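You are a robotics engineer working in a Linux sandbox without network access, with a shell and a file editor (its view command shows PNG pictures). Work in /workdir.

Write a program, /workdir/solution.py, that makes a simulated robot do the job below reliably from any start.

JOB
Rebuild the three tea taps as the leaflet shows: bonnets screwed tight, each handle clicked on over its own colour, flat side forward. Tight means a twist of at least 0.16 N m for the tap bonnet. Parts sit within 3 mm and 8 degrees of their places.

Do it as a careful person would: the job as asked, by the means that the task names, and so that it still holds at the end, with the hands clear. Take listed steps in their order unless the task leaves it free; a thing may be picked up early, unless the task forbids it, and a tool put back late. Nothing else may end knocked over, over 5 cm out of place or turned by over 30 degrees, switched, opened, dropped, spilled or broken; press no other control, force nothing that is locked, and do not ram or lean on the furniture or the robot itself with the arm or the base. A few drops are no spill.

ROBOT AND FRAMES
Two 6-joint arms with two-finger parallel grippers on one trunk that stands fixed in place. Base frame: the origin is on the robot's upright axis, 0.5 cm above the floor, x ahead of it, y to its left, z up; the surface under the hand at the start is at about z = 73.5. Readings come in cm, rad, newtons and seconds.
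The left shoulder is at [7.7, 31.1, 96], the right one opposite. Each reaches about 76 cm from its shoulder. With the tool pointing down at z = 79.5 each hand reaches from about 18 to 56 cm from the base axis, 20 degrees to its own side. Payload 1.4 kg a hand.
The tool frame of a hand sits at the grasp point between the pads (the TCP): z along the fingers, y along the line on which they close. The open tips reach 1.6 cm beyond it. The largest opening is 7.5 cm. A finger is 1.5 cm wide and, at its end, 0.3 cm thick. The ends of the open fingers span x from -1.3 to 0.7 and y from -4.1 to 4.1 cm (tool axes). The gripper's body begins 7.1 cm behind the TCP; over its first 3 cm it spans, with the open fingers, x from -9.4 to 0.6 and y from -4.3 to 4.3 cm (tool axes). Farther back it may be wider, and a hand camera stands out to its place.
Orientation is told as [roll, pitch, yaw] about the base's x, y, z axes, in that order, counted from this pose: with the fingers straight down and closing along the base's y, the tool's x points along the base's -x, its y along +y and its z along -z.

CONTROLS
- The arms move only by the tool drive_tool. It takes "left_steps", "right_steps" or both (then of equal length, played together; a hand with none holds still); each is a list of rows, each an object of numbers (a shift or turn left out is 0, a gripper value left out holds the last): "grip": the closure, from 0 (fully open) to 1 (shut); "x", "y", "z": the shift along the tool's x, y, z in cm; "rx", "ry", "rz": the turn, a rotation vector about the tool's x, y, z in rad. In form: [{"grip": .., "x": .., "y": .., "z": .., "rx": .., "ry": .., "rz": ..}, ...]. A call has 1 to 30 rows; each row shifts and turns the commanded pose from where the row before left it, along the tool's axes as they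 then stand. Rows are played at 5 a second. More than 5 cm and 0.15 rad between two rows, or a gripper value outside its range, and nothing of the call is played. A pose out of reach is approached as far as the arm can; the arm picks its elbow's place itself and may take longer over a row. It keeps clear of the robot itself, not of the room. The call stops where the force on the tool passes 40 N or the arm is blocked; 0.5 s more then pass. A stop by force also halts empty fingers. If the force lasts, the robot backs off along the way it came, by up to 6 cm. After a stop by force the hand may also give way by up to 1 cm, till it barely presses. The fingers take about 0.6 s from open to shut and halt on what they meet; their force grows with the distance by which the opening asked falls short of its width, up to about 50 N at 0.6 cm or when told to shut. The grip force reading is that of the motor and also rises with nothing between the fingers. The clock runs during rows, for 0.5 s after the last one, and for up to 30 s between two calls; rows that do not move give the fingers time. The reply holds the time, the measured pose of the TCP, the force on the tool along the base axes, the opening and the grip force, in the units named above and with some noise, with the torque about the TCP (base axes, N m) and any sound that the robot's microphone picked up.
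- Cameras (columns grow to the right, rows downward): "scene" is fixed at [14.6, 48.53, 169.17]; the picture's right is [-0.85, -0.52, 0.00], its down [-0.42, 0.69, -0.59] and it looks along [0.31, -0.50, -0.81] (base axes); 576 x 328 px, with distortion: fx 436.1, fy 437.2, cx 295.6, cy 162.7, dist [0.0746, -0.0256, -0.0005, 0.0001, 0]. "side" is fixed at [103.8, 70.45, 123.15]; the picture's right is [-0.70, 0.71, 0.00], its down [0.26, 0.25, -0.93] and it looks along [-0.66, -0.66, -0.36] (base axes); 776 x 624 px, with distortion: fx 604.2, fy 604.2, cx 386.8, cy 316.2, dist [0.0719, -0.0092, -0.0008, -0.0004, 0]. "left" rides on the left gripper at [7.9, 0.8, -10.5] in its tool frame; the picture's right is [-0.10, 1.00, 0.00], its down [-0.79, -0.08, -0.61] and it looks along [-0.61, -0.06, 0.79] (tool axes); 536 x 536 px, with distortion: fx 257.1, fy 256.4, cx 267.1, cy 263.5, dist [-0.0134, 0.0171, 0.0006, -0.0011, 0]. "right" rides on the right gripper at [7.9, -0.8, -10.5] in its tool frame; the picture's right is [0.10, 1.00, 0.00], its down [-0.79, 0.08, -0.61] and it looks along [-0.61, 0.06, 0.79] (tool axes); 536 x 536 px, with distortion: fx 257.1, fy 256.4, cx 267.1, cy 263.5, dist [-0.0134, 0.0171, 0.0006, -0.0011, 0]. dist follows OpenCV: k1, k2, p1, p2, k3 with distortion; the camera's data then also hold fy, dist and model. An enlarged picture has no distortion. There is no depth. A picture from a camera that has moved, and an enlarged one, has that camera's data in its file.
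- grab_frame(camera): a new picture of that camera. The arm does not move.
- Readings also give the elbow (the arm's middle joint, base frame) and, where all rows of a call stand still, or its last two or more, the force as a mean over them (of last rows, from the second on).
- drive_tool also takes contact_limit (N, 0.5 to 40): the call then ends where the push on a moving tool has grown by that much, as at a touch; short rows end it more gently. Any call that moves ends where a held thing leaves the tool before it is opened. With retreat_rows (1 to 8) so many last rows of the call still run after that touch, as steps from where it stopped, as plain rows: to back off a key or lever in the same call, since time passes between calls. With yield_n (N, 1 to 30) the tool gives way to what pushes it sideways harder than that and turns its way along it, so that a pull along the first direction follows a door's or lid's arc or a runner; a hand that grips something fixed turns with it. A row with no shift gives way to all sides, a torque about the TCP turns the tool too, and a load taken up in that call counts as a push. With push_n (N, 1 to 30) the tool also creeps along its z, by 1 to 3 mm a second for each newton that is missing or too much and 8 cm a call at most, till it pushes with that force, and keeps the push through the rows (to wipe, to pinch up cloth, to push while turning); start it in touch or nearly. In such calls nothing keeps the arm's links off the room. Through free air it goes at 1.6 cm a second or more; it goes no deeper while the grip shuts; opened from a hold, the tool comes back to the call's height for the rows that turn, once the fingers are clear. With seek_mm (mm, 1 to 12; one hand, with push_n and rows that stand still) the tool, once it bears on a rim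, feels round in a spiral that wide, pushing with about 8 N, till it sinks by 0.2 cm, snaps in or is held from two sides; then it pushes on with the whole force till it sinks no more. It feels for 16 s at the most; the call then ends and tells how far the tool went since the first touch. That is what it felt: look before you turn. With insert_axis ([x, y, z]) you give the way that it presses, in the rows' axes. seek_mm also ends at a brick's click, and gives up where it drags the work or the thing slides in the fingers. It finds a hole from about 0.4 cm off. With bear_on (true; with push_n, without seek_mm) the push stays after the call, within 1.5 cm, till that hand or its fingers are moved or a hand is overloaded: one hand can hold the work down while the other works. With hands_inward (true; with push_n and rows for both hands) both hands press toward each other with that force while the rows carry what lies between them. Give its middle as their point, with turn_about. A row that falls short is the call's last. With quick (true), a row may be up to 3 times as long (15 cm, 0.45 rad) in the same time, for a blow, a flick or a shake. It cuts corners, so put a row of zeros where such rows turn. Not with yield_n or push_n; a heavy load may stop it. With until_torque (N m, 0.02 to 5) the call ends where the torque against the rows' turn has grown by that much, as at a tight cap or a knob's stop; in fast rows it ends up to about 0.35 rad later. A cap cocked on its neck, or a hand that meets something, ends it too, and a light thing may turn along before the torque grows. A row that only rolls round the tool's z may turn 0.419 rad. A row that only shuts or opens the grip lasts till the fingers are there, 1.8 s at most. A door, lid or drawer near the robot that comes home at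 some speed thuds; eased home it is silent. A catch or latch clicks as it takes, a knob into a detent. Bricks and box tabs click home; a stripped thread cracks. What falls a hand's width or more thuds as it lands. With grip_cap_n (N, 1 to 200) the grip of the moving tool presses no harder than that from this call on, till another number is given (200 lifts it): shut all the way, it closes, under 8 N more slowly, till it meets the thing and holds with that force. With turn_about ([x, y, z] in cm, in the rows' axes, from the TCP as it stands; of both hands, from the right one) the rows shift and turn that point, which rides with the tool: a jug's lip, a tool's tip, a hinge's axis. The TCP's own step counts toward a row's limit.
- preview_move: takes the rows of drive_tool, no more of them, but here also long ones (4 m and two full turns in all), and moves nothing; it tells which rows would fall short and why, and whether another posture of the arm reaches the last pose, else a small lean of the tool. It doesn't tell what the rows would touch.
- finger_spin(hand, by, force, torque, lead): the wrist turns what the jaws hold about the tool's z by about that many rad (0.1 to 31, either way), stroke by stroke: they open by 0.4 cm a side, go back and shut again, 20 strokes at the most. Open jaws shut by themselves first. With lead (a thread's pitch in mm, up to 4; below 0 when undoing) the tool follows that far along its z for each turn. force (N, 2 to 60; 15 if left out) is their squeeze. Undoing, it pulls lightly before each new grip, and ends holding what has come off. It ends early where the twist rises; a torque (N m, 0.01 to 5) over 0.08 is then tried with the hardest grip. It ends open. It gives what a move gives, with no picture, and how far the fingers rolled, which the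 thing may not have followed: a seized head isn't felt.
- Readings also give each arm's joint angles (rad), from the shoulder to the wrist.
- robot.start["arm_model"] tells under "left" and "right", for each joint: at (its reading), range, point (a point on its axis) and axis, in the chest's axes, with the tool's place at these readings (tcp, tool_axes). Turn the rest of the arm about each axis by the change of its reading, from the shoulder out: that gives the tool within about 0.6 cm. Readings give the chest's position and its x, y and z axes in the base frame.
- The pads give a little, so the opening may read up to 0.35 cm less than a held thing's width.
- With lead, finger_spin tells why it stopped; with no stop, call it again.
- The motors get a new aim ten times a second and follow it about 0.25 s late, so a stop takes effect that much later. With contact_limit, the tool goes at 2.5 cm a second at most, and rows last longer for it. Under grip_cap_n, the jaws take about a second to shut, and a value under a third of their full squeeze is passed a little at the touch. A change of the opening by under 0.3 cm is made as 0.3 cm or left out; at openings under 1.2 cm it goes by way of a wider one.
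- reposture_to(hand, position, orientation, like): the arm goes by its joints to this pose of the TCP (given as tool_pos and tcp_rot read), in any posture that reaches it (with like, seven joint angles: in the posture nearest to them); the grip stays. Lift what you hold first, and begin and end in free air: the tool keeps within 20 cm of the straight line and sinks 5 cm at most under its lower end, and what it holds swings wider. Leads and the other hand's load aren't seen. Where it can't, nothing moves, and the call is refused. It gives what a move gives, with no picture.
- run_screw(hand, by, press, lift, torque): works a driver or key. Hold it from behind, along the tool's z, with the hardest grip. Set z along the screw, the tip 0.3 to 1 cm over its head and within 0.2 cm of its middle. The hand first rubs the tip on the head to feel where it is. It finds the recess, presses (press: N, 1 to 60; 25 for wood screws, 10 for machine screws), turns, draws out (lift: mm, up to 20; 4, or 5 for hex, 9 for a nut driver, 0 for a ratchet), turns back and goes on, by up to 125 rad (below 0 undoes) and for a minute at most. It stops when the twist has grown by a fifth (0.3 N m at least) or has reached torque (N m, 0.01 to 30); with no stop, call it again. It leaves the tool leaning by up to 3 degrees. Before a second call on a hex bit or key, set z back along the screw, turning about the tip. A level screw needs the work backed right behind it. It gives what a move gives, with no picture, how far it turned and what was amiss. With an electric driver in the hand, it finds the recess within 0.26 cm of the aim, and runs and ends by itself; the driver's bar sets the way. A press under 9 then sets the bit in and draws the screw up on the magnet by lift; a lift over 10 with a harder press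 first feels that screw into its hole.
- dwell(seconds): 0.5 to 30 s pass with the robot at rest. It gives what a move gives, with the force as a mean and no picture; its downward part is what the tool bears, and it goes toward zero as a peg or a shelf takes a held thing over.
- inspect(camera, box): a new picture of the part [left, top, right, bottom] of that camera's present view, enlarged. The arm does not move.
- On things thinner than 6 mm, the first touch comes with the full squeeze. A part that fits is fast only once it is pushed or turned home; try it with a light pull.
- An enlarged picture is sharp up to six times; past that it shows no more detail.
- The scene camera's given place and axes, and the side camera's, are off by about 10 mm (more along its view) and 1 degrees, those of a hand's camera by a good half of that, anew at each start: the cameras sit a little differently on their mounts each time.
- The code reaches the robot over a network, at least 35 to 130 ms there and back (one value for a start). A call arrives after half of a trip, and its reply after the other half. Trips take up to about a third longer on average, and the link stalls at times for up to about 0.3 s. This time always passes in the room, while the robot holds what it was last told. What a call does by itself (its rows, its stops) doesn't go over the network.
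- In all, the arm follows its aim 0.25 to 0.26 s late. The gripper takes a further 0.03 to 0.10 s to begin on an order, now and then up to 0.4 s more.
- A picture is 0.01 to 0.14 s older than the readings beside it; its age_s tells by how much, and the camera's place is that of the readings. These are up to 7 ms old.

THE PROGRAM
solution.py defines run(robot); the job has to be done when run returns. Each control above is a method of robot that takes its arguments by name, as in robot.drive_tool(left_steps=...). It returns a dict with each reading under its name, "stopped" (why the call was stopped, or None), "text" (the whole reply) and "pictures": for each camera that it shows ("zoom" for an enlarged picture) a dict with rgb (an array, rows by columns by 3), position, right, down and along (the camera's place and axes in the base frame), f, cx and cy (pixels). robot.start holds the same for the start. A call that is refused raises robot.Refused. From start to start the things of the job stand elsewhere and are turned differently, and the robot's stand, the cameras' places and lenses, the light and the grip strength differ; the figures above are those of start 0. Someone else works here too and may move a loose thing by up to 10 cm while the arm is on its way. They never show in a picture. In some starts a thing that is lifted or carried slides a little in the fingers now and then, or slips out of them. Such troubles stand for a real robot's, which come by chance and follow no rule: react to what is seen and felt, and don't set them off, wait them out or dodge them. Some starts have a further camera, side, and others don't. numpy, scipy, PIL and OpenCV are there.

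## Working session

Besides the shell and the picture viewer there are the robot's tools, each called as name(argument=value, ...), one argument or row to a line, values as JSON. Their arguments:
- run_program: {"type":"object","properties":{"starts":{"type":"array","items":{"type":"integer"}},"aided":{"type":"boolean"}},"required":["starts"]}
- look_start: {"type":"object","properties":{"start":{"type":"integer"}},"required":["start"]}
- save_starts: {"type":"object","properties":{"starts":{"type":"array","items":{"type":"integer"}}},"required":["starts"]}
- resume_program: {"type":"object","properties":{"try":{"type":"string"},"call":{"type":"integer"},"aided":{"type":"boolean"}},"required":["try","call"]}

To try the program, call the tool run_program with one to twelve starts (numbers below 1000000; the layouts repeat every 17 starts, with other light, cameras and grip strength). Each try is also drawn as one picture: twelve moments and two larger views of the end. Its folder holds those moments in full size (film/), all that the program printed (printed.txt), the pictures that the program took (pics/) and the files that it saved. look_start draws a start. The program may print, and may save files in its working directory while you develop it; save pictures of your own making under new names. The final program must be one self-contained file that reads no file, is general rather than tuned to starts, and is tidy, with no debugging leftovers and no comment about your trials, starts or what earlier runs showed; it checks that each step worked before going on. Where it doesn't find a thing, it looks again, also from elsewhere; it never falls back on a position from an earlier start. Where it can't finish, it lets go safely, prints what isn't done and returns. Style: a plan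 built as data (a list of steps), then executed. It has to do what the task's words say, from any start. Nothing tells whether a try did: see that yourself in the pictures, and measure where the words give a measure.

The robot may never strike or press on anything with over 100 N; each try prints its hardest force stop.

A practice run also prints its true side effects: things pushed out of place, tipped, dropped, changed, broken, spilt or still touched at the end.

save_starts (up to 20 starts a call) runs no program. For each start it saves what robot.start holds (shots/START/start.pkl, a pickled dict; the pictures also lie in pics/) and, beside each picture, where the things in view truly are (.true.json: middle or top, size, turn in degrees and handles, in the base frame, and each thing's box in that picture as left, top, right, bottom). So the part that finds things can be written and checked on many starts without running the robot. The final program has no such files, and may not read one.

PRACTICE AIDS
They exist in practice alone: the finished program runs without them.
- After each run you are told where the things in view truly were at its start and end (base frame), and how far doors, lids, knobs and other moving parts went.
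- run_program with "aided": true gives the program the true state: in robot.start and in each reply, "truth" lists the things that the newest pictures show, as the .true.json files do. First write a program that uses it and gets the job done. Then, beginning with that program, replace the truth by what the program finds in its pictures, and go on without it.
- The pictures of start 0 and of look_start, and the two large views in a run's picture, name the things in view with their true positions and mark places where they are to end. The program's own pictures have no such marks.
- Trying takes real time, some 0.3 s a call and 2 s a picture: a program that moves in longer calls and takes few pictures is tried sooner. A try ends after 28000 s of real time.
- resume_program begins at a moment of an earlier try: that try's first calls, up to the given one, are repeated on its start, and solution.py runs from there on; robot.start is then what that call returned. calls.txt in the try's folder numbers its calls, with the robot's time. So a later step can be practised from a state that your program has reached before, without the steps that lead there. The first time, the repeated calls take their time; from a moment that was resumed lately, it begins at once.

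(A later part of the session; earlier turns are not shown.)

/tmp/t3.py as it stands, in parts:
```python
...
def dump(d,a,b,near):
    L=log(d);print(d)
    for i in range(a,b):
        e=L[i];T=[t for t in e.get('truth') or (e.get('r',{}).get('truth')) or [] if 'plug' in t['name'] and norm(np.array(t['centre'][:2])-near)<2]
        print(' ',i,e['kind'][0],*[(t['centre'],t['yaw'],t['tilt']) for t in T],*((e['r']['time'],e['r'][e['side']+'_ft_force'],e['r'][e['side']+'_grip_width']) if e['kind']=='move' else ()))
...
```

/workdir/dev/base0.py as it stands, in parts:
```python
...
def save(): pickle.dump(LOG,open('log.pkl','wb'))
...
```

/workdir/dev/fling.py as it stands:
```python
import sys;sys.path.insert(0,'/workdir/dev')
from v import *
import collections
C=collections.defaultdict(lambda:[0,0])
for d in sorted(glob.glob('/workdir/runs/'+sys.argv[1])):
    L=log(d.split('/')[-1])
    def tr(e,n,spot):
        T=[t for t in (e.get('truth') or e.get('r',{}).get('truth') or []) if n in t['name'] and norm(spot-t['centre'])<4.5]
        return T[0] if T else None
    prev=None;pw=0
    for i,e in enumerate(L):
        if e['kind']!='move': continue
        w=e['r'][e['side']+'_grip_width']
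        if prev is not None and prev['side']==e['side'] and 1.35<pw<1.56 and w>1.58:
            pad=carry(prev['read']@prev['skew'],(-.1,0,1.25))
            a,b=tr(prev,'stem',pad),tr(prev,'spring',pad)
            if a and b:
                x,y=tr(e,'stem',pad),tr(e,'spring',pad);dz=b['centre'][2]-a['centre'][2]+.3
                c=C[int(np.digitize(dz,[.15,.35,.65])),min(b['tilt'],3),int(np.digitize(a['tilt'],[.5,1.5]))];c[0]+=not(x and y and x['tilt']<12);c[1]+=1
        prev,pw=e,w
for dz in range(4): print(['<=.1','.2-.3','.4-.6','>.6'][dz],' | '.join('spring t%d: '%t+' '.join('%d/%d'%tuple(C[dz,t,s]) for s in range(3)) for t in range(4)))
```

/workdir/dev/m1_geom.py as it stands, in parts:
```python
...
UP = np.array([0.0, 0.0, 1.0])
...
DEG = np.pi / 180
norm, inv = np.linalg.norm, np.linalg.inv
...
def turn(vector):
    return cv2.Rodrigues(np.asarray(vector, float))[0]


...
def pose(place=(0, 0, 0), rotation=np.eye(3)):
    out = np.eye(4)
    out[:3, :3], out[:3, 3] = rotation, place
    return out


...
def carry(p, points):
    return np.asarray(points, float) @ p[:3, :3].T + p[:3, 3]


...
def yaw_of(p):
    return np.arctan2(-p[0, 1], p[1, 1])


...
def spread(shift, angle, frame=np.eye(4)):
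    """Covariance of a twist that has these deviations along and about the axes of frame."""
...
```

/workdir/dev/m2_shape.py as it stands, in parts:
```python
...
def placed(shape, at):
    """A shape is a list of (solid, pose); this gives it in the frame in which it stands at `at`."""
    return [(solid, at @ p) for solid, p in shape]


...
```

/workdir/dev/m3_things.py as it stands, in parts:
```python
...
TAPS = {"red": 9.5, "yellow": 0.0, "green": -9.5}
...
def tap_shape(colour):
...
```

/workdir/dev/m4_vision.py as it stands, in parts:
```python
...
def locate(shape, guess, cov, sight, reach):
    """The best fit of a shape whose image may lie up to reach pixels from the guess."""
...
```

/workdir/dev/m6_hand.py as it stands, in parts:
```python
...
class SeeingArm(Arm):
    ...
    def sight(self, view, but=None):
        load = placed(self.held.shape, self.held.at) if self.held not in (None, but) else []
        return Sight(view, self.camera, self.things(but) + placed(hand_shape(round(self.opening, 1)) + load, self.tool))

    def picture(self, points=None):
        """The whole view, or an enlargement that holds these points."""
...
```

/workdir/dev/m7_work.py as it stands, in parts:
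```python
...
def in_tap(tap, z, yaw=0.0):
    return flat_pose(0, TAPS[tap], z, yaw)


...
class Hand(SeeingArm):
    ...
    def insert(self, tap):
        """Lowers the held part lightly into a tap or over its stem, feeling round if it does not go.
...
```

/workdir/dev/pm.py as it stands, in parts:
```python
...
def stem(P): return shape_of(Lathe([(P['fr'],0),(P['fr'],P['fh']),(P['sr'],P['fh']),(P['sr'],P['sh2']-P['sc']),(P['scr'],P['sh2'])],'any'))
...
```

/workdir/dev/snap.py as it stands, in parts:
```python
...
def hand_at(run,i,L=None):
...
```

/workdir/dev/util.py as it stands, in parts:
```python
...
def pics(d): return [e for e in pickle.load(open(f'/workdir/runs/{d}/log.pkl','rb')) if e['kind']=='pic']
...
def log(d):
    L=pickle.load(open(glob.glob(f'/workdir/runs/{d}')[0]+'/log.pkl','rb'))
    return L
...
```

```bash
cd /workdir && cat dev/x5.py; for g in '01[6-9]*' '02[0-9]*'; do OMP_NUM_THREADS=1 python3 dev/fling.py "$g" 2>&1 | tail -4; echo; done
```

```text
PLAN[:] = [s for s in PLAN if s.action == 'survey'] + [Step(a, p, t) for t in reversed(TAPS) for a, p in (('fit', 'plug'), ('seat', 'plug'), ('fit', 'stem'), ('cycle', 'spring'))]
ATTEMPTS = 2
def dev_lost(*a): pass
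def tr(name, spot):
    e = LOG[-1]
    T = [t for t in e.get('truth') or e.get('r', {}).get('truth') or [] if name in t['name'] and norm(spot - t['centre']) < 4]
    return T[0] if T else None
def cycle(self, name, tap):
    hand = self.fetch(self.spares(name, tap), [tap]); part = hand.held
    goal = hand.insert(tap)
    spot = carry(hand.places['stand'], (0, TAPS[tap], 10.5))
    for n in range(16):
        hand.ease_down(goal)
        a0, b0 = tr('stem', spot), tr('spring', spot)
        at = inv(hand.places['stand']) @ hand.where(part)
        hand.grip(3.1)
        part.on, part.at, part.tap = 'stand', at, tap
        hand.picture()
        a, b = tr('stem', spot), tr('spring', spot)
        ok = a and b and a['tilt'] < 12
        say('CYC', '%.1f/t%d' % (b0['centre'][2] - a0['centre'][2] + .33, a0['tilt']) + ('' if ok else '!!'), at[:3, 3])
        if not ok or n == 15: break
        part.at = flat_pose(*at[:2, 3], 9.3, yaw_of(at))
        hand.grip(0, 18)
        part.on, part.at, part.tap = hand.side, inv(hand.tool) @ hand.where(part), None
        part.at[1, 3] -= carry(part.at, UP * part.kind.hold)[1]
        part.at = about(PAD, align(part.at[:3, 2], unit(part.at[:3, 2] * (1, 0, 1)))) @ part.at
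        goal = in_tap(tap, 9.3, yaw_of(inv(hand.places['stand']) @ hand.where(part))) @ inv(part.at)
        hand.go(raised(hand.tool, 0.6), step=0.3)
    hand.go(raised(hand.tool, 5), step=0.5)
Job.cycle = cycle
<=.1 spring t0: 0/22 0/2 0/0 | spring t1: 0/17 0/7 0/0 | spring t2: 0/0 1/1 1/1 | spring t3: 1/4 1/2 1/2
.2-.3 spring t0: 0/2 0/2 0/1 | spring t1: 0/6 0/0 0/1 | spring t2: 1/2 0/0 0/0 | spring t3: 0/2 0/0 0/0
.4-.6 spring t0: 0/8 0/3 1/11 | spring t1: 0/3 0/2 2/14 | spring t2: 0/0 0/0 0/0 | spring t3: 0/0 0/0 2/3
>.6 spring t0: 2/13 0/2 1/6 | spring t1: 1/5 0/1 1/6 | spring t2: 1/1 0/0 1/2 | spring t3: 0/0 0/0 1/3

<=.1 spring t0: 0/80 0/4 0/1 | spring t1: 0/80 0/22 0/5 | spring t2: 0/7 0/3 2/4 | spring t3: 0/5 0/4 3/4
.2-.3 spring t0: 0/1 0/1 0/0 | spring t1: 0/6 0/0 1/1 | spring t2: 0/2 0/0 1/2 | spring t3: 0/1 0/0 0/5
.4-.6 spring t0: 0/0 0/0 0/0 | spring t1: 0/0 0/0 0/0 | spring t2: 0/0 0/0 1/1 | spring t3: 0/0 0/0 0/1
>.6 spring t0: 0/0 0/0 0/0 | spring t1: 0/0 0/0 0/0 | spring t2: 0/0 0/0 1/1 | spring t3: 0/0 0/0 0/0
```

```bash
cd /workdir && cat dev/m4_vision.py && python3 dev/v.py 029_start205 1168 && cp tmp/a.png tmp/b.png && python3 dev/v.py 029_start208 771 768 && python3 - <<'E'
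import cv2,numpy as np
cv2.imwrite('/workdir/tmp/a.png',np.hstack([cv2.imread('/workdir/tmp/a.png'),cv2.imread('/workdir/tmp/b.png')]))
E
```

```text
from m3_things import *  #dev

# ---------------------------------------------------------------- fitting shapes to pictures

Fit = namedtuple("Fit", "pose cov support count")
Sight = namedtuple("Sight", "view camera others")


class View:
    """A picture without distortion. The camera's frame is right, down, along."""

    def __init__(self, picture):
        self.rgb = np.asarray(picture["rgb"])
        self.f, self.centre = picture["f"], np.array([picture["cx"], picture["cy"]]) - 0.3
        self.size = np.array(self.rgb.shape[1::-1])
        axes = np.array([picture["right"], picture["down"], picture["along"]]).T
        self.stated = pose(picture["position"], Rotation.from_matrix(axes).as_matrix())
        self.smooth = cv2.GaussianBlur(self.rgb.astype(np.float32), (0, 0), 0.7)
        self.slopes = [cv2.Sobel(self.smooth, -1, *order, scale=0.125) for order in ((1, 0), (0, 1))]

    def project(self, points):
        return self.f * points[..., :2] / np.maximum(points[..., 2:], 1e-3) + self.centre

    def rays(self, pixels):
        flat = (np.asarray(pixels, float) - self.centre) / self.f
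        return unit(np.concatenate([flat, np.ones_like(flat[..., :1])], -1))

    def shows(self, pixels, border=2):
        return ((pixels > border) & (pixels < self.size - 1 - border)).all(-1)

    def strength(self, pixels, normals, tints):
        """For a row of pixels per edge: the slope across that edge, and how much it looks like it."""
        gx, gy, rgb = (cv2.remap(image, pixels.astype(np.float32), None, cv2.INTER_LINEAR)
                       for image in (*self.slopes, self.smooth))
        nx, ny = normals[:, 0, None, None], normals[:, 1, None, None]
        across = gx * nx + gy * ny
        size, sideways = norm(across, axis=2) + 1e-6, norm(gy * nx - gx * ny, axis=2)
        fading = np.maximum(*(np.einsum("ijk,ik->ij", unit(across / level), -unit(tints)) for level in (1, rgb + 10)))
        sense = np.where(tints.any(1)[:, None], np.clip(fading * 5 + 0.3, 0, 1), 1)
        straight = np.clip(1.5 - 2 * sideways / size, 0, 1)
        return size, sense * straight * size ** 2 / (size ** 2 + 25) * (0.7 + 0.3 * size / (size + 25))


class Trace:
    """The edges of a shape at a pose as one sight should show them."""

    def __init__(self, shape, at, sight, spacing):
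        self.view, lens = sight.view, inv(sight.camera) @ at
        rows = edges_of(shape, inv(lens)[:3, 3], spacing / self.view.f, placed(sight.others, inv(at)))
        rows = rows[self.view.shows(self.view.project(carry(lens, rows[:, :3])), 3)]
        self.places, self.tints = rows[:, :3], rows[:, 9:]
        points = carry(lens, self.places)
        self.pixels = self.view.project(points)
        plane = np.cross(points, rows[:, 3:6] @ lens[:3, :3].T)
        plane *= np.where((plane * (rows[:, 6:9] @ lens[:3, :3].T)).sum(1, keepdims=True) < 0, -1, 1)
        plane /= norm(plane[:, :2], axis=1, keepdims=True) + 1e-12
        self.normals = plane[:, :2]
        pull = plane @ lens[:3, :3] * self.view.f / points[:, 2:]
        self.jacobian = np.c_[pull, np.cross(self.places, pull)]

    def profile(self, reach):
        offsets = np.arange(-reach, reach + 1.0)
        pixels = self.pixels[:, None] + self.normals[:, None] * offsets[:, None]
        return self.view.strength(pixels, self.normals, self.tints)

    def peaks(self, reach):
        """Offsets (px, outward) and scores of the picture's edges that lie across each edge."""
        size, score = self.profile(reach)
        before, here, after = size[:, :-2], size[:, 1:-1], size[:, 2:]
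        score = score[:, 1:-1] * ((here >= before) & (here > after))
        nearby = cv2.dilate(size, np.ones((1, 9)))[:, 1:-1]
        offsets = np.arange(1 - reach, reach) + (0.5 * (after - before) / (2 * here - before - after + 1e-9)).clip(-1, 1)
        return offsets, score * np.clip(3 * here / nearby - 0.3, 0, 1)


def refine(shape, guess, cov, sights, start=None, blurs=(5, 3, 1.6, 1.0), spacing=4):
    """Pulls a shape's edges onto the pictures' edges, from coarse to fine; guess and cov are the prior."""
    at, prior = guess if start is None else start, inv(cov)
    for blur in blurs:
        traces = [t for t in (Trace(shape, at, sight, spacing) for sight in sights) if len(t.pixels)]
        if not traces:
            return Fit(guess, cov, 0.0, 0)
        offsets, scores = (np.vstack(part) for part in zip(*(t.peaks(int(3 * blur + 4)) for t in traces)))
        jacobian = np.vstack([t.jacobian for t in traces])
        gone, step = to_twist(inv(guess) @ at), np.zeros(6)
        for width in np.linspace(1.2, 0.8, 6) * blur:
            weights = scores * np.exp(-0.5 * ((offsets - (jacobian @ step)[:, None]) / width) ** 2)
            total = weights.sum(1)
            target = (weights * offsets).sum(1) / (total + 1e-9)
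            trust = total / (total + 0.3) / (1.5 * width) ** 2
            information = jacobian.T @ (jacobian * trust[:, None]) + prior
            step = np.linalg.solve(information, jacobian.T @ (trust * target) - prior @ gone)
        at = at @ from_twist(step)
    near = np.exp(-0.5 * ((offsets - (jacobian @ step)[:, None]) / 1.2) ** 2)
    return Fit(at, inv(information), float((scores * near).max(1).mean()), len(jacobian))


def slide(shape, guess, sight, reach, best=3):
    """Poses that best overlay the picture when the shape's image slides by up to reach pixels."""
    trace = Trace(shape, guess, sight, 6)
    if len(trace.pixels) < 8:
        return []
    pick = slice(None, None, 1 + len(trace.pixels) // 400)
    line = np.arange(-reach, reach + 1, 2.0)
    shifts = np.dstack(np.meshgrid(line, line)).reshape(-1, 2)
    score = sight.view.strength(trace.pixels[pick, None] + shifts, trace.normals[pick], trace.tints[pick])[1]
    score = cv2.GaussianBlur(score.mean(0).reshape(len(line), -1), (0, 0), 1.0)
    tops = np.where(score == cv2.dilate(score, np.ones((3, 3))), score, 0).ravel()
    middle = trace.pixels.mean(0)
    swings = [align(sight.view.rays(middle), sight.view.rays(middle + shifts[k])) for k in np.argsort(-tops)[:best]]
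    return [sight.camera @ pose(rotation=swing) @ inv(sight.camera) @ guess for swing in swings]


def locate(shape, guess, cov, sight, reach):
    """The best fit of a shape whose image may lie up to reach pixels from the guess."""
    def merit(fit):
        gone = to_twist(inv(guess) @ fit.pose)
        return fit.support - 0.015 * np.sqrt(gone @ inv(cov) @ gone)

    fits = [refine(shape, guess, cov, [sight], start, spacing=6) for start in [guess, *slide(shape, guess, sight, reach)]]
    return refine(shape, guess, cov, [sight], max(fits, key=merit).pose, (2, 1.2, 0.8))


def sweep(shape, rests, cells, sight, slack):
    """Tries a shape in each of its rests on each spot of each cell (a cluster of spots), and gives the best pose
    for each rest and cell, the likeliest first. An edge counts if it is within slack pixels."""
    view, lens, tint = sight.view, inv(sight.camera), np.array([TINTS[shape[0][0].tint]], float)
    grid, ways = np.dstack(np.meshgrid(*(np.arange(0, size, 2) for size in view.size))), np.arange(16) * np.pi / 8
    maps = [view.strength(grid, np.array([[np.cos(way), np.sin(way)]]), tint)[1] for way in ways]
    maps = np.array([cv2.blur(cv2.dilate(one, np.ones((int(slack) | 1,) * 2)), (3, 3)) for one in maps])
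    found = []
    for spots, rest in itertools.product(cells, rests):
        trace = Trace(shape, pose(spots.mean(0)) @ rest, sight._replace(others=()), 6)
        outline = (trace.tints == tint).all(1)
        if outline.sum() > 12:
            shifts = view.project(carry(lens, spots)) - view.project(carry(lens, spots.mean(0)))
            x, y = ((trace.pixels[outline, None] + shifts + 1).clip(0, view.size - 1) / 2).astype(int).T
            way = np.round(np.arctan2(*trace.normals[outline].T[::-1]) / ways[1]).astype(int)
            scores = maps[way, y, x].mean(1)
            found.append((scores.max(), pose(spots[scores.argmax()]) @ rest))
    return [at for _, at in sorted(found, key=lambda pair: -pair[0])]


def chroma(rgb):
    """Colour apart from brightness."""
    return (rgb - rgb.mean(-1, keepdims=True)) / (rgb.mean(-1, keepdims=True) + 25)


def match_pattern(sight, pattern, z, yaws, best=3):
    """Level poses at which a flat pattern of (xs, ys, tint) patches best matches the picture."""
    cells = np.moveaxis(np.mgrid[15:90:0.5, -65:65:0.5, z:z + 1:2][..., 0], 0, -1)
    pixels = sight.view.project(carry(inv(sight.camera), cells))
    seen = chroma(cv2.remap(sight.view.smooth, pixels.astype(np.float32), None, cv2.INTER_LINEAR))
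    inside = sight.view.shows(pixels)
    seen[~inside] = np.median(seen[inside], axis=0)
    spots, scores = np.moveaxis(np.mgrid[-18:18.1:0.5, -18:18.1:0.5], 0, -1), []
    for yaw in yaws:
        x, y = np.moveaxis(spots @ turn(UP * yaw)[:2, :2], -1, 0)
        mask, model = np.zeros(x.shape, bool), np.zeros(x.shape + (3,))
        for xs, ys, tint in pattern:
            within = (xs[0] < x) & (x < xs[1]) & (ys[0] < y) & (y < ys[1])
            mask[within], model[within] = True, TINTS[tint]
        model[mask] -= model[mask].mean(0)
        agreement = sum(cv2.filter2D(seen[..., k], -1, model[..., k]) for k in range(3)) / norm(model)
        variance = cv2.filter2D(seen ** 2, -1, mask * 1.0) - cv2.filter2D(seen, -1, mask * 1.0) ** 2 / mask.sum()
        scores.append(agreement / np.sqrt(variance.sum(-1) + 0.01 * mask.sum()))
    scores, found = np.array(scores), []
    for _ in range(best):
        k, i, j = np.unravel_index(scores.argmax(), scores.shape)
        found.append(flat_pose(*cells[i, j], yaws[k]))
        scores[:, norm(cells - cells[i, j], axis=-1) < 5] = -1
    return found
```

View /workdir/tmp/a.png

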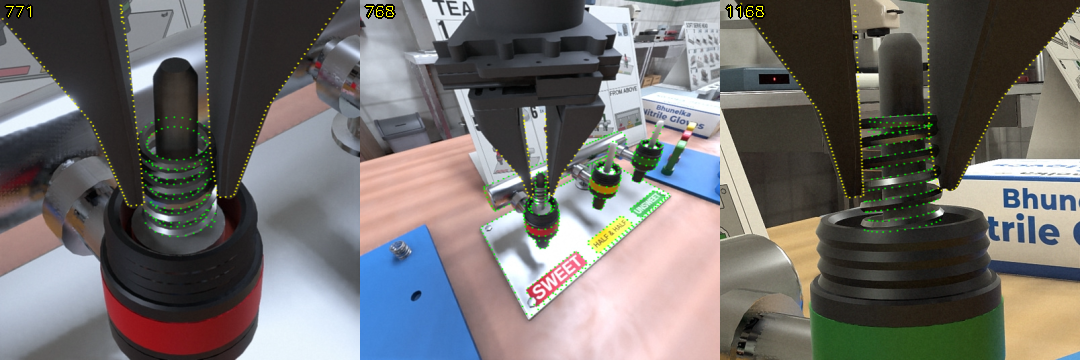

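```bash
cd /workdir && cat > dev/rel.py <<'E'
"""rel.py GLOB: believed and true place of the spring at each release -> tmp/rel.pkl"""
import sys;sys.path.insert(0,'/workdir/dev')
from v import *
import pickle
R=[]
for d in sorted(glob.glob('/workdir/runs/'+sys.argv[1])):
    try:L=log(d.split('/')[-1])
    except: continue
    def tr(e,n,spot):
        T=[t for t in (e.get('truth') or e.get('r',{}).get('truth') or []) if n in t['name'] and norm((spot-t['centre'])*(1,1,.5))<3.5]
        return T[0] if T else None
    prev=None;pw=0;pics=[]
    for i,e in enumerate(L):
        if e['kind']=='pic': pics.append((i,e))
        if e['kind']!='move': continue
        w=e['r'][e['side']+'_grip_width']
        if prev is not None and prev['side']==e['side'] and 1.35<pw<1.56 and w>1.58:
            tool=prev['read']@prev['skew'];pad=carry(tool,(-.1,0,1.25))
            a,b,c=tr(prev,'stem',pad),tr(prev,'spring',pad),tr(prev,'plug',pad)
            held=lambda p:[at for n,on,at,_ in p['parts'] if on==e['side'] and n=='spring']
            if a and b and c and held(pics[-1][1]):
                x,y=tr(e,'stem',pad),tr(e,'spring',pad);p=pics[-1][1];St=p['places']['stand']
                ty=round(carry(inv(St),pad)[1]/9.5)*9.5;ax=carry(St,(0,ty,10.31));Ry=turn(np.array([0,0,1.])*np.arctan2(-tool[0,1],tool[1,1]))
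                hist=[]
                for j,q in pics[::-1]:
                    if not held(q): break
                    if q['zoom']: hist.append((j,held(q)[0]))
                hist=hist[::-1]
                true=np.r_[(np.array(b['centre'])-c['centre'])[:2],b['centre'][2]-a['centre'][2]+.33]@Ry
                R.append(dict(run=d.split('/')[-1],i=i,side=e['side'],ty=ty,tilt=np.degrees(np.arccos(-tool[2,2])),true=true,bel=[(carry(tool@at,(0,0,1))-ax)@Ry for j,at in hist],lean=[np.degrees((tool@at)[:3,2]@Ry)[:2] for j,at in hist],idx=[j for j,_ in hist],st=a['tilt'],sp=b['tilt'],fl=not(x and y and x['tilt']<12)))
        prev,pw=e,w
pickle.dump(R,open('/workdir/tmp/rel.pkl','wb'))
np.set_printoptions(precision=2,suppress=True,linewidth=200)
E=np.array([r['true']-r['bel'][-1] for r in R]);E0=np.array([r['true']-r['bel'][0] for r in R]);B=np.array([r['bel'][-1] for r in R]);t=np.array([r['tilt'] for r in R]);st=np.array([r['st'] for r in R])
print(len(R),'err',E.mean(0),E.std(0),'first',E0.mean(0),E0.std(0),'bel',B.mean(0),B.std(0))
for a in range(20,60,5):
    m=(t>a)&(t<=a+5)
    if m.any():print(a,m.sum(),'bad',(st[m]>1).sum(),E[m].mean(0),E[m].std(0),B[m].std(0))
for r in R:
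    if r['st']>1: print(r['run'][1:3],r['run'][9:],r['i'],int(r['tilt']),'st',r['st'],'sp',r['sp'],'FL'*r['fl'],'true',r['true'],'bel',r['bel'][-1],'first',r['bel'][0],'lean',r['lean'][-1].round(1),r['lean'][0].round(1))
E
OMP_NUM_THREADS=1 python3 dev/rel.py '02[2-59]*'
```

```text
158 err [0.03 0.   0.01] [0.09 0.06 0.11] first [0.01 0.   0.03] [0.11 0.05 0.14] bel [0.02 0.01 0.06] [0.05 0.05 0.06]
20 42 bad 3 [ 0.03 -0.01  0.01] [0.09 0.06 0.15] [0.05 0.05 0.05]
25 43 bad 2 [ 0.04 -0.    0.  ] [0.06 0.04 0.08] [0.05 0.04 0.06]
30 15 bad 0 [ 0.04 -0.01 -0.01] [0.07 0.04 0.08] [0.05 0.03 0.06]
35 14 bad 1 [0.02 0.04 0.01] [0.14 0.04 0.08] [0.05 0.04 0.07]
40 13 bad 1 [-0.    0.05  0.02] [0.15 0.04 0.08] [0.06 0.05 0.05]
45 6 bad 0 [ 0.08 -0.02  0.05] [0.07 0.03 0.09] [0.06 0.04 0.03]
50 3 bad 2 [ 0.01 -0.05  0.04] [0.09 0.02 0.14] [0.07 0.02 0.05]
55 3 bad 0 [ 0.1   0.03 -0.01] [0.06 0.08 0.12] [0.04 0.   0.08]
22 115 543 51 st 3 sp 4  true [-0.21 -0.08 -0.07] bel [-0.09 -0.02  0.03] first [-0.03 -0.05  0.04] lean [0.1 0. ] [-3.   1.4]
23 119 451 22 st 2 sp 1  true [0.   0.   0.03] bel [0.01 0.04 0.1 ] first [ 0.03  0.01 -0.56] lean [0. 0.] [5.5 1.8]
23 123 440 23 st 2 sp 2  true [ 0.14 -0.03  0.03] bel [-0.03  0.06  0.08] first [0.02 0.05 0.06] lean [ 0.  -0.1] [0.  0.2]
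23 125 557 43 st 13 sp 168  true [-0.42  0.15  0.23] bel [0.07 0.03 0.01] first [-0.76  0.16  0.39] lean [-0. -0.] [ 3.9 -3.4]
29 200 568 39 st 4 sp 2  true [-0.29  0.13  0.23] bel [0.09 0.05 0.1 ] first [0.   0.11 0.22] lean [-0.2 -0. ] [-1.4  0.6]
29 205 1170 50 st 3 sp 2 FL true [ 0.08 -0.05  0.23] bel [0.04 0.02 0.  ] first [ 0.21 -0.    0.09] lean [-0.4 -0.1] [-2.7  1.1]
29 206 668 26 st 2 sp 5  true [ 0.14 -0.03  0.23] bel [-0.13  0.02  0.1 ] first [-0.19  0.02  0.17] lean [ 0.2 -0.1] [ 1.5 -0.2]
29 206 1599 28 st 2 sp 0  true [ 0.1  -0.02  0.03] bel [0.06 0.01 0.14] first [0.1 0.  0. ] lean [0. 0.] [-6.  -0.3]
29 206 1697 12 st 3 sp 1  true [0.   0.   0.13] bel [ 0.04 -0.04  0.11] first [-0.03 -0.05  0.14] lean [-0.1 -0. ] [0.7 0.8]
29 206 1749 18 st 2 sp 2 FL true [0.12 0.07 0.13] bel [-0.03 -0.01 -0.03] first [ 0.01 -0.01 -0.1 ] lean [-0.1  0.1] [-0.4 -0.6]
29 207 878 18 st 3 sp 2 FL true [ 0.22 -0.01  0.43] bel [ 0.01 -0.06  0.11] first [ 0.15 -0.05  0.12] lean [-0.   0.1] [-0.9  0.2]
29 207 2058 21 st 4 sp 2 FL true [ 0.3  -0.11  0.93] bel [ 0.06 -0.06  0.06] first [ 0.08 -0.07  0.07] lean [0.2 0. ] [ 1.5 -0.3]
29 208 637 18 st 3 sp 1  true [0.09 0.04 0.03] bel [0.07 0.09 0.05] first [0.08 0.09 0.01] lean [-0.2 -0.1] [-5.5 -0.5]
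29 208 679 13 st 3 sp 1  true [0.09 0.04 0.13] bel [ 0.03  0.08 -0.03] first [ 0.01  0.09 -0.03] lean [-0.1 -0. ] [-0.7 -0.1]
29 208 727 13 st 2 sp 1  true [0.05 0.13 0.03] bel [0.   0.06 0.03] first [-0.1   0.07 -0.08] lean [-0.1 -0.1] [-0.7 -0. ]
29 208 773 13 st 2 sp 1 FL true [0.   0.   0.23] bel [0.01 0.01 0.17] first [-0.04  0.02  0.08] lean [-0.1 -0.1] [-0.5  0.5]
```

```bash
cd /workdir && cat > tmp/mk.py <<'E'
import sys;sys.path.insert(0,'dev')
from snap import *
R=pickle.load(open('tmp/rel.pkl','rb'));cur=None
for r in R:
    if r['run']!=cur: cur=r['run'];L=util.log(cur)
    r['pics']=[L[j] for j in r['idx']]
pickle.dump(R,open('tmp/rel2.pkl','wb'))
E
cat > tmp/t.py <<'E'
import sys;sys.path.insert(0,'dev')
from snap import *
R=pickle.load(open('tmp/rel2.pkl','rb'));out=[]
for r in R:
    job,h,e=hand_at(r['run'],0,[r['pics'][-1]])
    tap=next(t for t in TAPS if TAPS[t]==r['ty']);stem=next(p for p in job.parts if p.name=='stem' and p.tap==tap)
    view=h.picture();St=h.places['stand']
    g=St@in_tap(tap,9.0)
    f0=locate(placed(tap_shape(tap)[:3],pose((0,0,-9))),g,spread(0.08,0.003),h.sight(view,'stand'),6)
    o=[]
    for base in (g,f0.pose):
        f=locate(stem.shape,base,spread((0.02,0.02,0.02),0.04),h.sight(view,stem),12)
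        Ry=turn(UP*yaw_of(h.tool));o.append((carry(f.pose,(0,0,4))-carry(base,(0,0,4)))@Ry)
    out.append((r['st'],r['tilt'],*o[0][:2]/4/DEG,*o[1][:2]/4/DEG,f.support,f0.support,r['fl']))
O=np.array(out);np.save('tmp/o.npy',O)
for s in (0,1):
  for a,b in((0,32),(32,42),(42,90)):
    m=(O[:,0]==s)&(O[:,1]>a)&(O[:,1]<=b);print(s,a,m.sum(),O[m,2:8].mean(0).round(2),O[m,2:8].std(0).round(2))
print(O[O[:,0]>1].round(1))
E
OMP_NUM_THREADS=1 python3 tmp/mk.py; OMP_NUM_THREADS=1 python3 tmp/t.py
```

```text
0 0 78 [-0.09  0.06 -0.03  0.03  0.85  0.6 ] [0.93 0.39 0.47 0.45 0.05 0.04]
0 32 23 [0.46 0.01 0.68 0.03 0.81 0.52] [1.47 0.53 0.93 0.46 0.06 0.06]
0 42 18 [ 1.9  -0.19  2.52  0.04  0.68  0.47] [1.96 0.56 1.67 0.45 0.11 0.09]
1 0 16 [ 0.28 -0.    0.14  0.05  0.84  0.57] [0.75 0.71 0.89 0.59 0.05 0.05]
1 32 5 [1.29 0.37 1.82 0.5  0.74 0.53] [0.89 0.4  1.46 0.4  0.1  0.04]
1 42 2 [ 1.72  0.07  2.47 -0.18  0.69  0.48] [0.11 0.17 1.57 0.69 0.01 0.  ]
[[ 3.  51.3  0.3 -0.4 -0.6 -0.7  0.7  0.5  0. ]
 [ 2.  23.   2.5  2.5  2.7  1.8  0.7  0.4  0. ]
 [ 2.  23.  -1.4  0.1 -1.6 -0.6  0.8  0.7  0. ]
 [13.  43.7 -2.6  4.7 -4.2  4.5  0.5  0.5  0. ]
 [ 4.  39.4 -2.2  0.9 -2.3  0.4  0.8  0.6  0. ]
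 [ 3.  50.8  5.4 -2.7  2.4 -2.2  0.6  0.4  1. ]
 [ 2.  26.4  5.7  0.2  5.   0.2  0.7  0.5  0. ]
 [ 2.  28.9  2.1 -1.8  3.7 -2.1  0.8  0.5  0. ]
 [ 3.  12.4  1.3 -3.1  2.1 -3.   0.7  0.5  0. ]
 [ 2.  18.5 -2.4 -2.7  3.3 -2.9  0.6  0.5  1. ]
 [ 3.  18.4  4.  -1.2  6.3 -1.2  0.8  0.6  1. ]
 [ 4.  21.4  5.2  0.6  3.   0.8  0.3  0.5  1. ]
 [ 3.  18.7  2.8 -0.   3.2 -0.9  0.9  0.6  0. ]
 [ 3.  13.7  0.8  0.1  3.6 -0.2  0.8  0.6  0. ]
 [ 2.  13.6  2.  -0.3  3.1  0.8  0.8  0.6  0. ]
 [ 2.  13.4  2.  -0.2  2.8 -0.2  0.8  0.6  1. ]]
```

```bash
cd /workdir && awk '/^STEP/{on=($4>=1440&&$4<=1490)} on' runs/029_start206/out.txt | sed 's/  */ /g' | cut -c1-170 | head -40
```

```text
(no output)
```

```bash
cd /workdir && awk '/^STEP/{on=($4>=1400&&$4<=1490)} on' runs/029_start206/out.txt | sed 's/  */ /g' | grep -v "ease" | cut -c1-170 | head -60
```

```text
STEP 99 call 1438 fit spring yellow attempt 0
 EASIEST right 6 23 120 0.41
 look 1439 stand 0.59 588 shift [-0.01 -0.03 -0.06] [ 0.24 0.05 -0.08]
 look 1441 stand 0.60 641 shift [-0.01 0.01 -0.04] [0. 0. 0.01]
 servo miss [ 0. -0.03 -0.37]
 examine 1442 spring stand 0.47 171 moved [-0.02 -0.02 -0.36] [ 0.18 -0.75 -2.82] alt 0 TRUE [51.0, -6.5, 83.9] tilt 0 yaw -144.0 d [ 0.1 -0.5 -0.6]
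 look 1445 stand 0.64 671 shift [ 0.01 -0.01 -0.03] [-0.3 0.06 -0.11]
 servo miss [-0.01 0.05 -0.02]
 closed 1448 1.46 [-0.02 -0.06 0.09]
 look 1451 stand 0.60 560 shift [-0.01 -0.04 0.07] [ 0.25 -0.07 0.14]
 examine 1452 spring right 0.51 306 moved [-0.03 -0.01 0.47] [-0.23 0.37 0.08] alt 0 TRUE [50.9, -6.5, 90.5] tilt 2 yaw -145.0 d [ 0. -0.6 -0.3]
 look 1455 stand 0.61 615 shift [ 0.03 0.01 -0.04] [-0.09 -0.01 -0.05]
 servo miss [-0.01 0.08 -0.01]
 examine 1456 spring right 0.46 309 moved [-0.03 -0.05 0.03] [-1.16 -0.06 -0.04] alt 0 TRUE [51.0, -6.5, 88.0] tilt 1 yaw -145.0 d [ 0.1 -0.6 -0.2]
 lower 1460 0 [0.25 0.16 2.88] [0.4 0.5 0.2] 1.46 0
 lower 1461 0 [0.27 0.14 2.86] [0.8 1.6 2.9] 1.46 0
 lower 1462 0 [0.41 0.19 2.82] [ 1.3 -0.4 4.9] 1.46 0.20
 lower 1463 0 [0.54 0.26 2.77] [0.1 0.1 3.1] 1.46 0.40
 lower 1464 2 [0.47 0.19 2.8 ] [0.7 0.8 1.9] 1.46 0
 lower 1465 4 [0.39 0.16 2.72] [-2.8 -1.5 4.4] 1.46 0
 LOWERED 0 0 12.91
 examine 1466 spring right 0.51 292 moved [-0.01 0. 0.02] [-1.1 1.71 -0.09] alt 0 TRUE [51.5, -6.2, 87.6] tilt 2 yaw -144.0 d [-0. -0.6 -0.4]
 look 1471 stand 0.61 612 shift [-0.01 0.08 0.02] [-0. -0.1 -0.04]
 servo miss [-0.01 0.01 -0.01]
 examine 1472 spring right 0.51 311 moved [-0.01 -0.01 0.01] [-0.31 0.23 -0.16] alt 0 TRUE [51.0, -6.4, 87.9] tilt 1 yaw -143.0 d [ 0.1 -0.5 -0.1]
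 lower 1473 0 [0.06 0.05 3.16] [3.7 1.5 0.1] 1.46 0
 lower 1474 0 [0.05 0.02 2.96] [1.7 1.2 0.5] 1.46 0
 lower 1475 0 [0.17 0.07 2.85] [1.9 1.3 1.3] 1.46 0
 lower 1476 0 [0.17 0.07 2.82] [ 1.1 -0.3 0.5] 1.46 0
 lower 1477 0 [0.33 0.14 2.79] [0.7 0.2 0.8] 1.46 0.20
 lower 1478 0 [0.59 0.28 2.79] [-0.5 -0.1 4.6] 1.46 0.40
 lower 1479 2 [0.4 0.18 2.74] [1.1 1.4 1.5] 1.46 0
 lower 1480 4 [0.35 0.13 2.68] [-1. -0.6 6.9] 1.46 0
 LOWERED 0 0 12.87
 examine 1481 spring right 0.53 287 moved [-0. 0.01 0. ] [-0.89 1.65 -0.07] alt 0 TRUE [51.4, -6.1, 87.6] tilt 2 yaw -142.0 d [ 0. -0.6 -0.4]
 look 1485 stand 0.61 594 shift [ 0.02 -0.01 -0.07] [ 0.02 -0.05 -0.08]
 servo miss [-0.03 -0.03 -0.18]
 examine 1486 spring right 0.50 314 moved [-0. 0.01 -0. ] [-0. 0.48 -0.11] alt 0 TRUE [51.2, -6.3, 88.2] tilt 1 yaw -142.0 d [ 0. -0.5 -0.4]
 lower 1488 0 [0.03 0.02 2.92] [0.7 1.2 0.7] 1.46 0
 lower 1489 0 [0.18 0.09 2.84] [ 1.2 -0.2 1.6] 1.46 0
 lower 1490 0 [0.3 0.15 2.75] [-0.5 0.1 0.9] 1.46 0.20
 lower 1491 0 [0.65 0.33 2.74] [2.3 1.4 1.5] 1.46 0.40
 lower 1492 2 [-0.74 -0.37 1.45] [-4.1 -1.1 0.2] 1.46 0
 lower 1493 1 [-0.37 -0.18 0.92] [1.6 0.1 0.3] 1.46 0
 lower 1494 0 [-0.07 -0.03 0.68] [0.6 0.2 1.5] 1.46 0
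 lower 1495 0 [0.02 0.01 0.49] [1.3 0.8 0.9] 1.46 0
 lower 1496 0 [0.05 0.03 0.41] [ 0.7 0. -0.3] 1.46 0
 lower 1497 0 [0.07 0.06 0.07] [1.7 0.9 0.2] 1.46 0.20
 LOWERED 0.13 0 10.27
 examine 1498 spring right 0.47 88 moved [ 0.05 0.04 -0.01] [ 0.85 -0.42 -0.11] alt 0 TRUE [51.2, -6.3, 84.9] tilt 2 yaw -141.0 d [ 0.1 -0.4 -0.4]
 look 1499 stand 0.64 643 shift [-0.01 0.03 -0.03] [-0.13 0.17 0.05]
 examine 1506 spring right 0.47 182 moved [-0. -0.02 -0.02] [-1.38 1.66 0. ] alt 0 TRUE [51.0, -6.4, 84.0] tilt 2 yaw -141.0 d [ 0.1 -0.5 -0.5]
 look 1507 stand 0.62 653 shift [ 0.01 -0.01 -0.02] [ 0. -0.08 -0.07]
 look 1511 stand 0.60 588 shift [ 0.11 -0.22 0.09] [-0.11 -0.08 -0.14]
 examine 1512 spring stand 0.51 135 moved [-0.02 -0.02 -0.11] [-0.26 -0.76 0.41] alt 0 TRUE [51.0, -6.4, 83.6] tilt 0 yaw -141.0 d [ 0.2 -0.7 -0.1]
 NOW [ 0.03 -0.09 9.24] 1 -89
 examine 1513 stem stand 0.51 107 moved [-0.63 -0.65 0.22] [ 3.67 -52.06 35.98] alt 54 TRUE [50.3, -16.0, 84.3] tilt 0 yaw -125.0 d [ 0.3 8.2 -0.2]
 NOW [ 0.51 -0.18 9.9 ] 51 8
CYC yellow 8 False
```

```bash
cd /workdir && cat > dev/feel.py <<'E'
import sys,glob,re,collections,numpy as np
ent=dict(plug=9.45,stem=9.27,spring=10.6,bonnet=9.65,handle=12.2)
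C=collections.defaultdict(lambda:collections.defaultdict(lambda:[0,0]));Z=collections.defaultdict(list);M=collections.defaultdict(list)
for f in sorted(glob.glob('/workdir/runs/'+sys.argv[1]+'/out.txt')):
    T=open(f).read().split('\n');low=[]
    for i,l in enumerate(T):
        if l.startswith('STEP'): act=l.split()[4];low=[]
        if l.strip().startswith('lower'):
            v=re.findall(r'-?[\d.]+(?:e-?\d+)?',l);low.append([float(x) for x in v[1:5]+v[-1:]])
        if 'PRESSED' in l: M['press'].append(np.array(low));low=[]
        if 'LOWERED' in l:
            a,b,z=l.split()[1:4];name=T[i+1].split()[2]
            if act=='fit' and name in ent:
                ok=float(z)<ent[name];c=C[name][a,b];c[0]+=ok;c[1]+=1
                if not ok: Z[name].append(float(z))
                elif low: M[name].append(np.array(low))
            low=[]
for n in C: print(n,{k:'%d/%d'%tuple(v) for k,v in C[n].items()},sorted(Z[n]))
if len(sys.argv)>2:
  for n in M:
    print(n,len(M[n]),'max miss',np.sort([np.hypot(m[:,1],m[:,2]).max() for m in M[n] if len(m)])[::-1][:14].round(2),'pushes',collections.Counter(m[:,0].max() for m in M[n] if len(m)).most_common())
E
python3 dev/feel.py '02[2-6]*'; python3 dev/feel.py '02[79]*' 1 | sed 's/np.float64//g'
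```

```text
plug {('0', '0'): '39/39', ('0.13', '0'): '1/1'} []
stem {('0', '0'): '33/35'} [9.31, 9.35]
spring {('0', '0'): '111/119', ('0.13', '0'): '1/2', ('-0.13', '0'): '1/1'} [12.73, 12.75, 12.75, 12.83, 12.86, 12.86, 12.87, 12.91, 12.93]
bonnet {('0', '0'): '12/12'} []
plug 40 max miss [0.36 0.27 0.26 0.24 0.23 0.21 0.2  0.19 0.19 0.19 0.18 0.16 0.16 0.15] pushes [((0.0), 24), ((4.0), 14), ((2.0), 2)]
press 33 max miss [0.35 0.34 0.33 0.32 0.31 0.3  0.27 0.26 0.24 0.24 0.24 0.24 0.21 0.2 ] pushes [((14.0), 6), ((13.0), 6), ((12.0), 5), ((11.0), 3), ((9.0), 3), ((10.0), 2), ((2.0), 1), ((0.0), 1)]
stem 33 max miss [0.28 0.26 0.24 0.23 0.22 0.21 0.21 0.2  0.19 0.19 0.19 0.19 0.17 0.17] pushes [((0.0), 14), ((2.0), 10), ((4.0), 6), ((3.0), 3)]
spring 113 max miss [0.83 0.67 0.47 0.43 0.34 0.34 0.32 0.31 0.29 0.28 0.28 0.27 0.27 0.27] pushes [((0.0), 109), ((4.0), 3), ((2.0), 1)]
bonnet 12 max miss [0.3  0.21 0.19 0.18 0.17 0.16 0.15 0.14 0.14 0.13 0.12 0.11] pushes [((4.0), 8), ((0.0), 4)]
```

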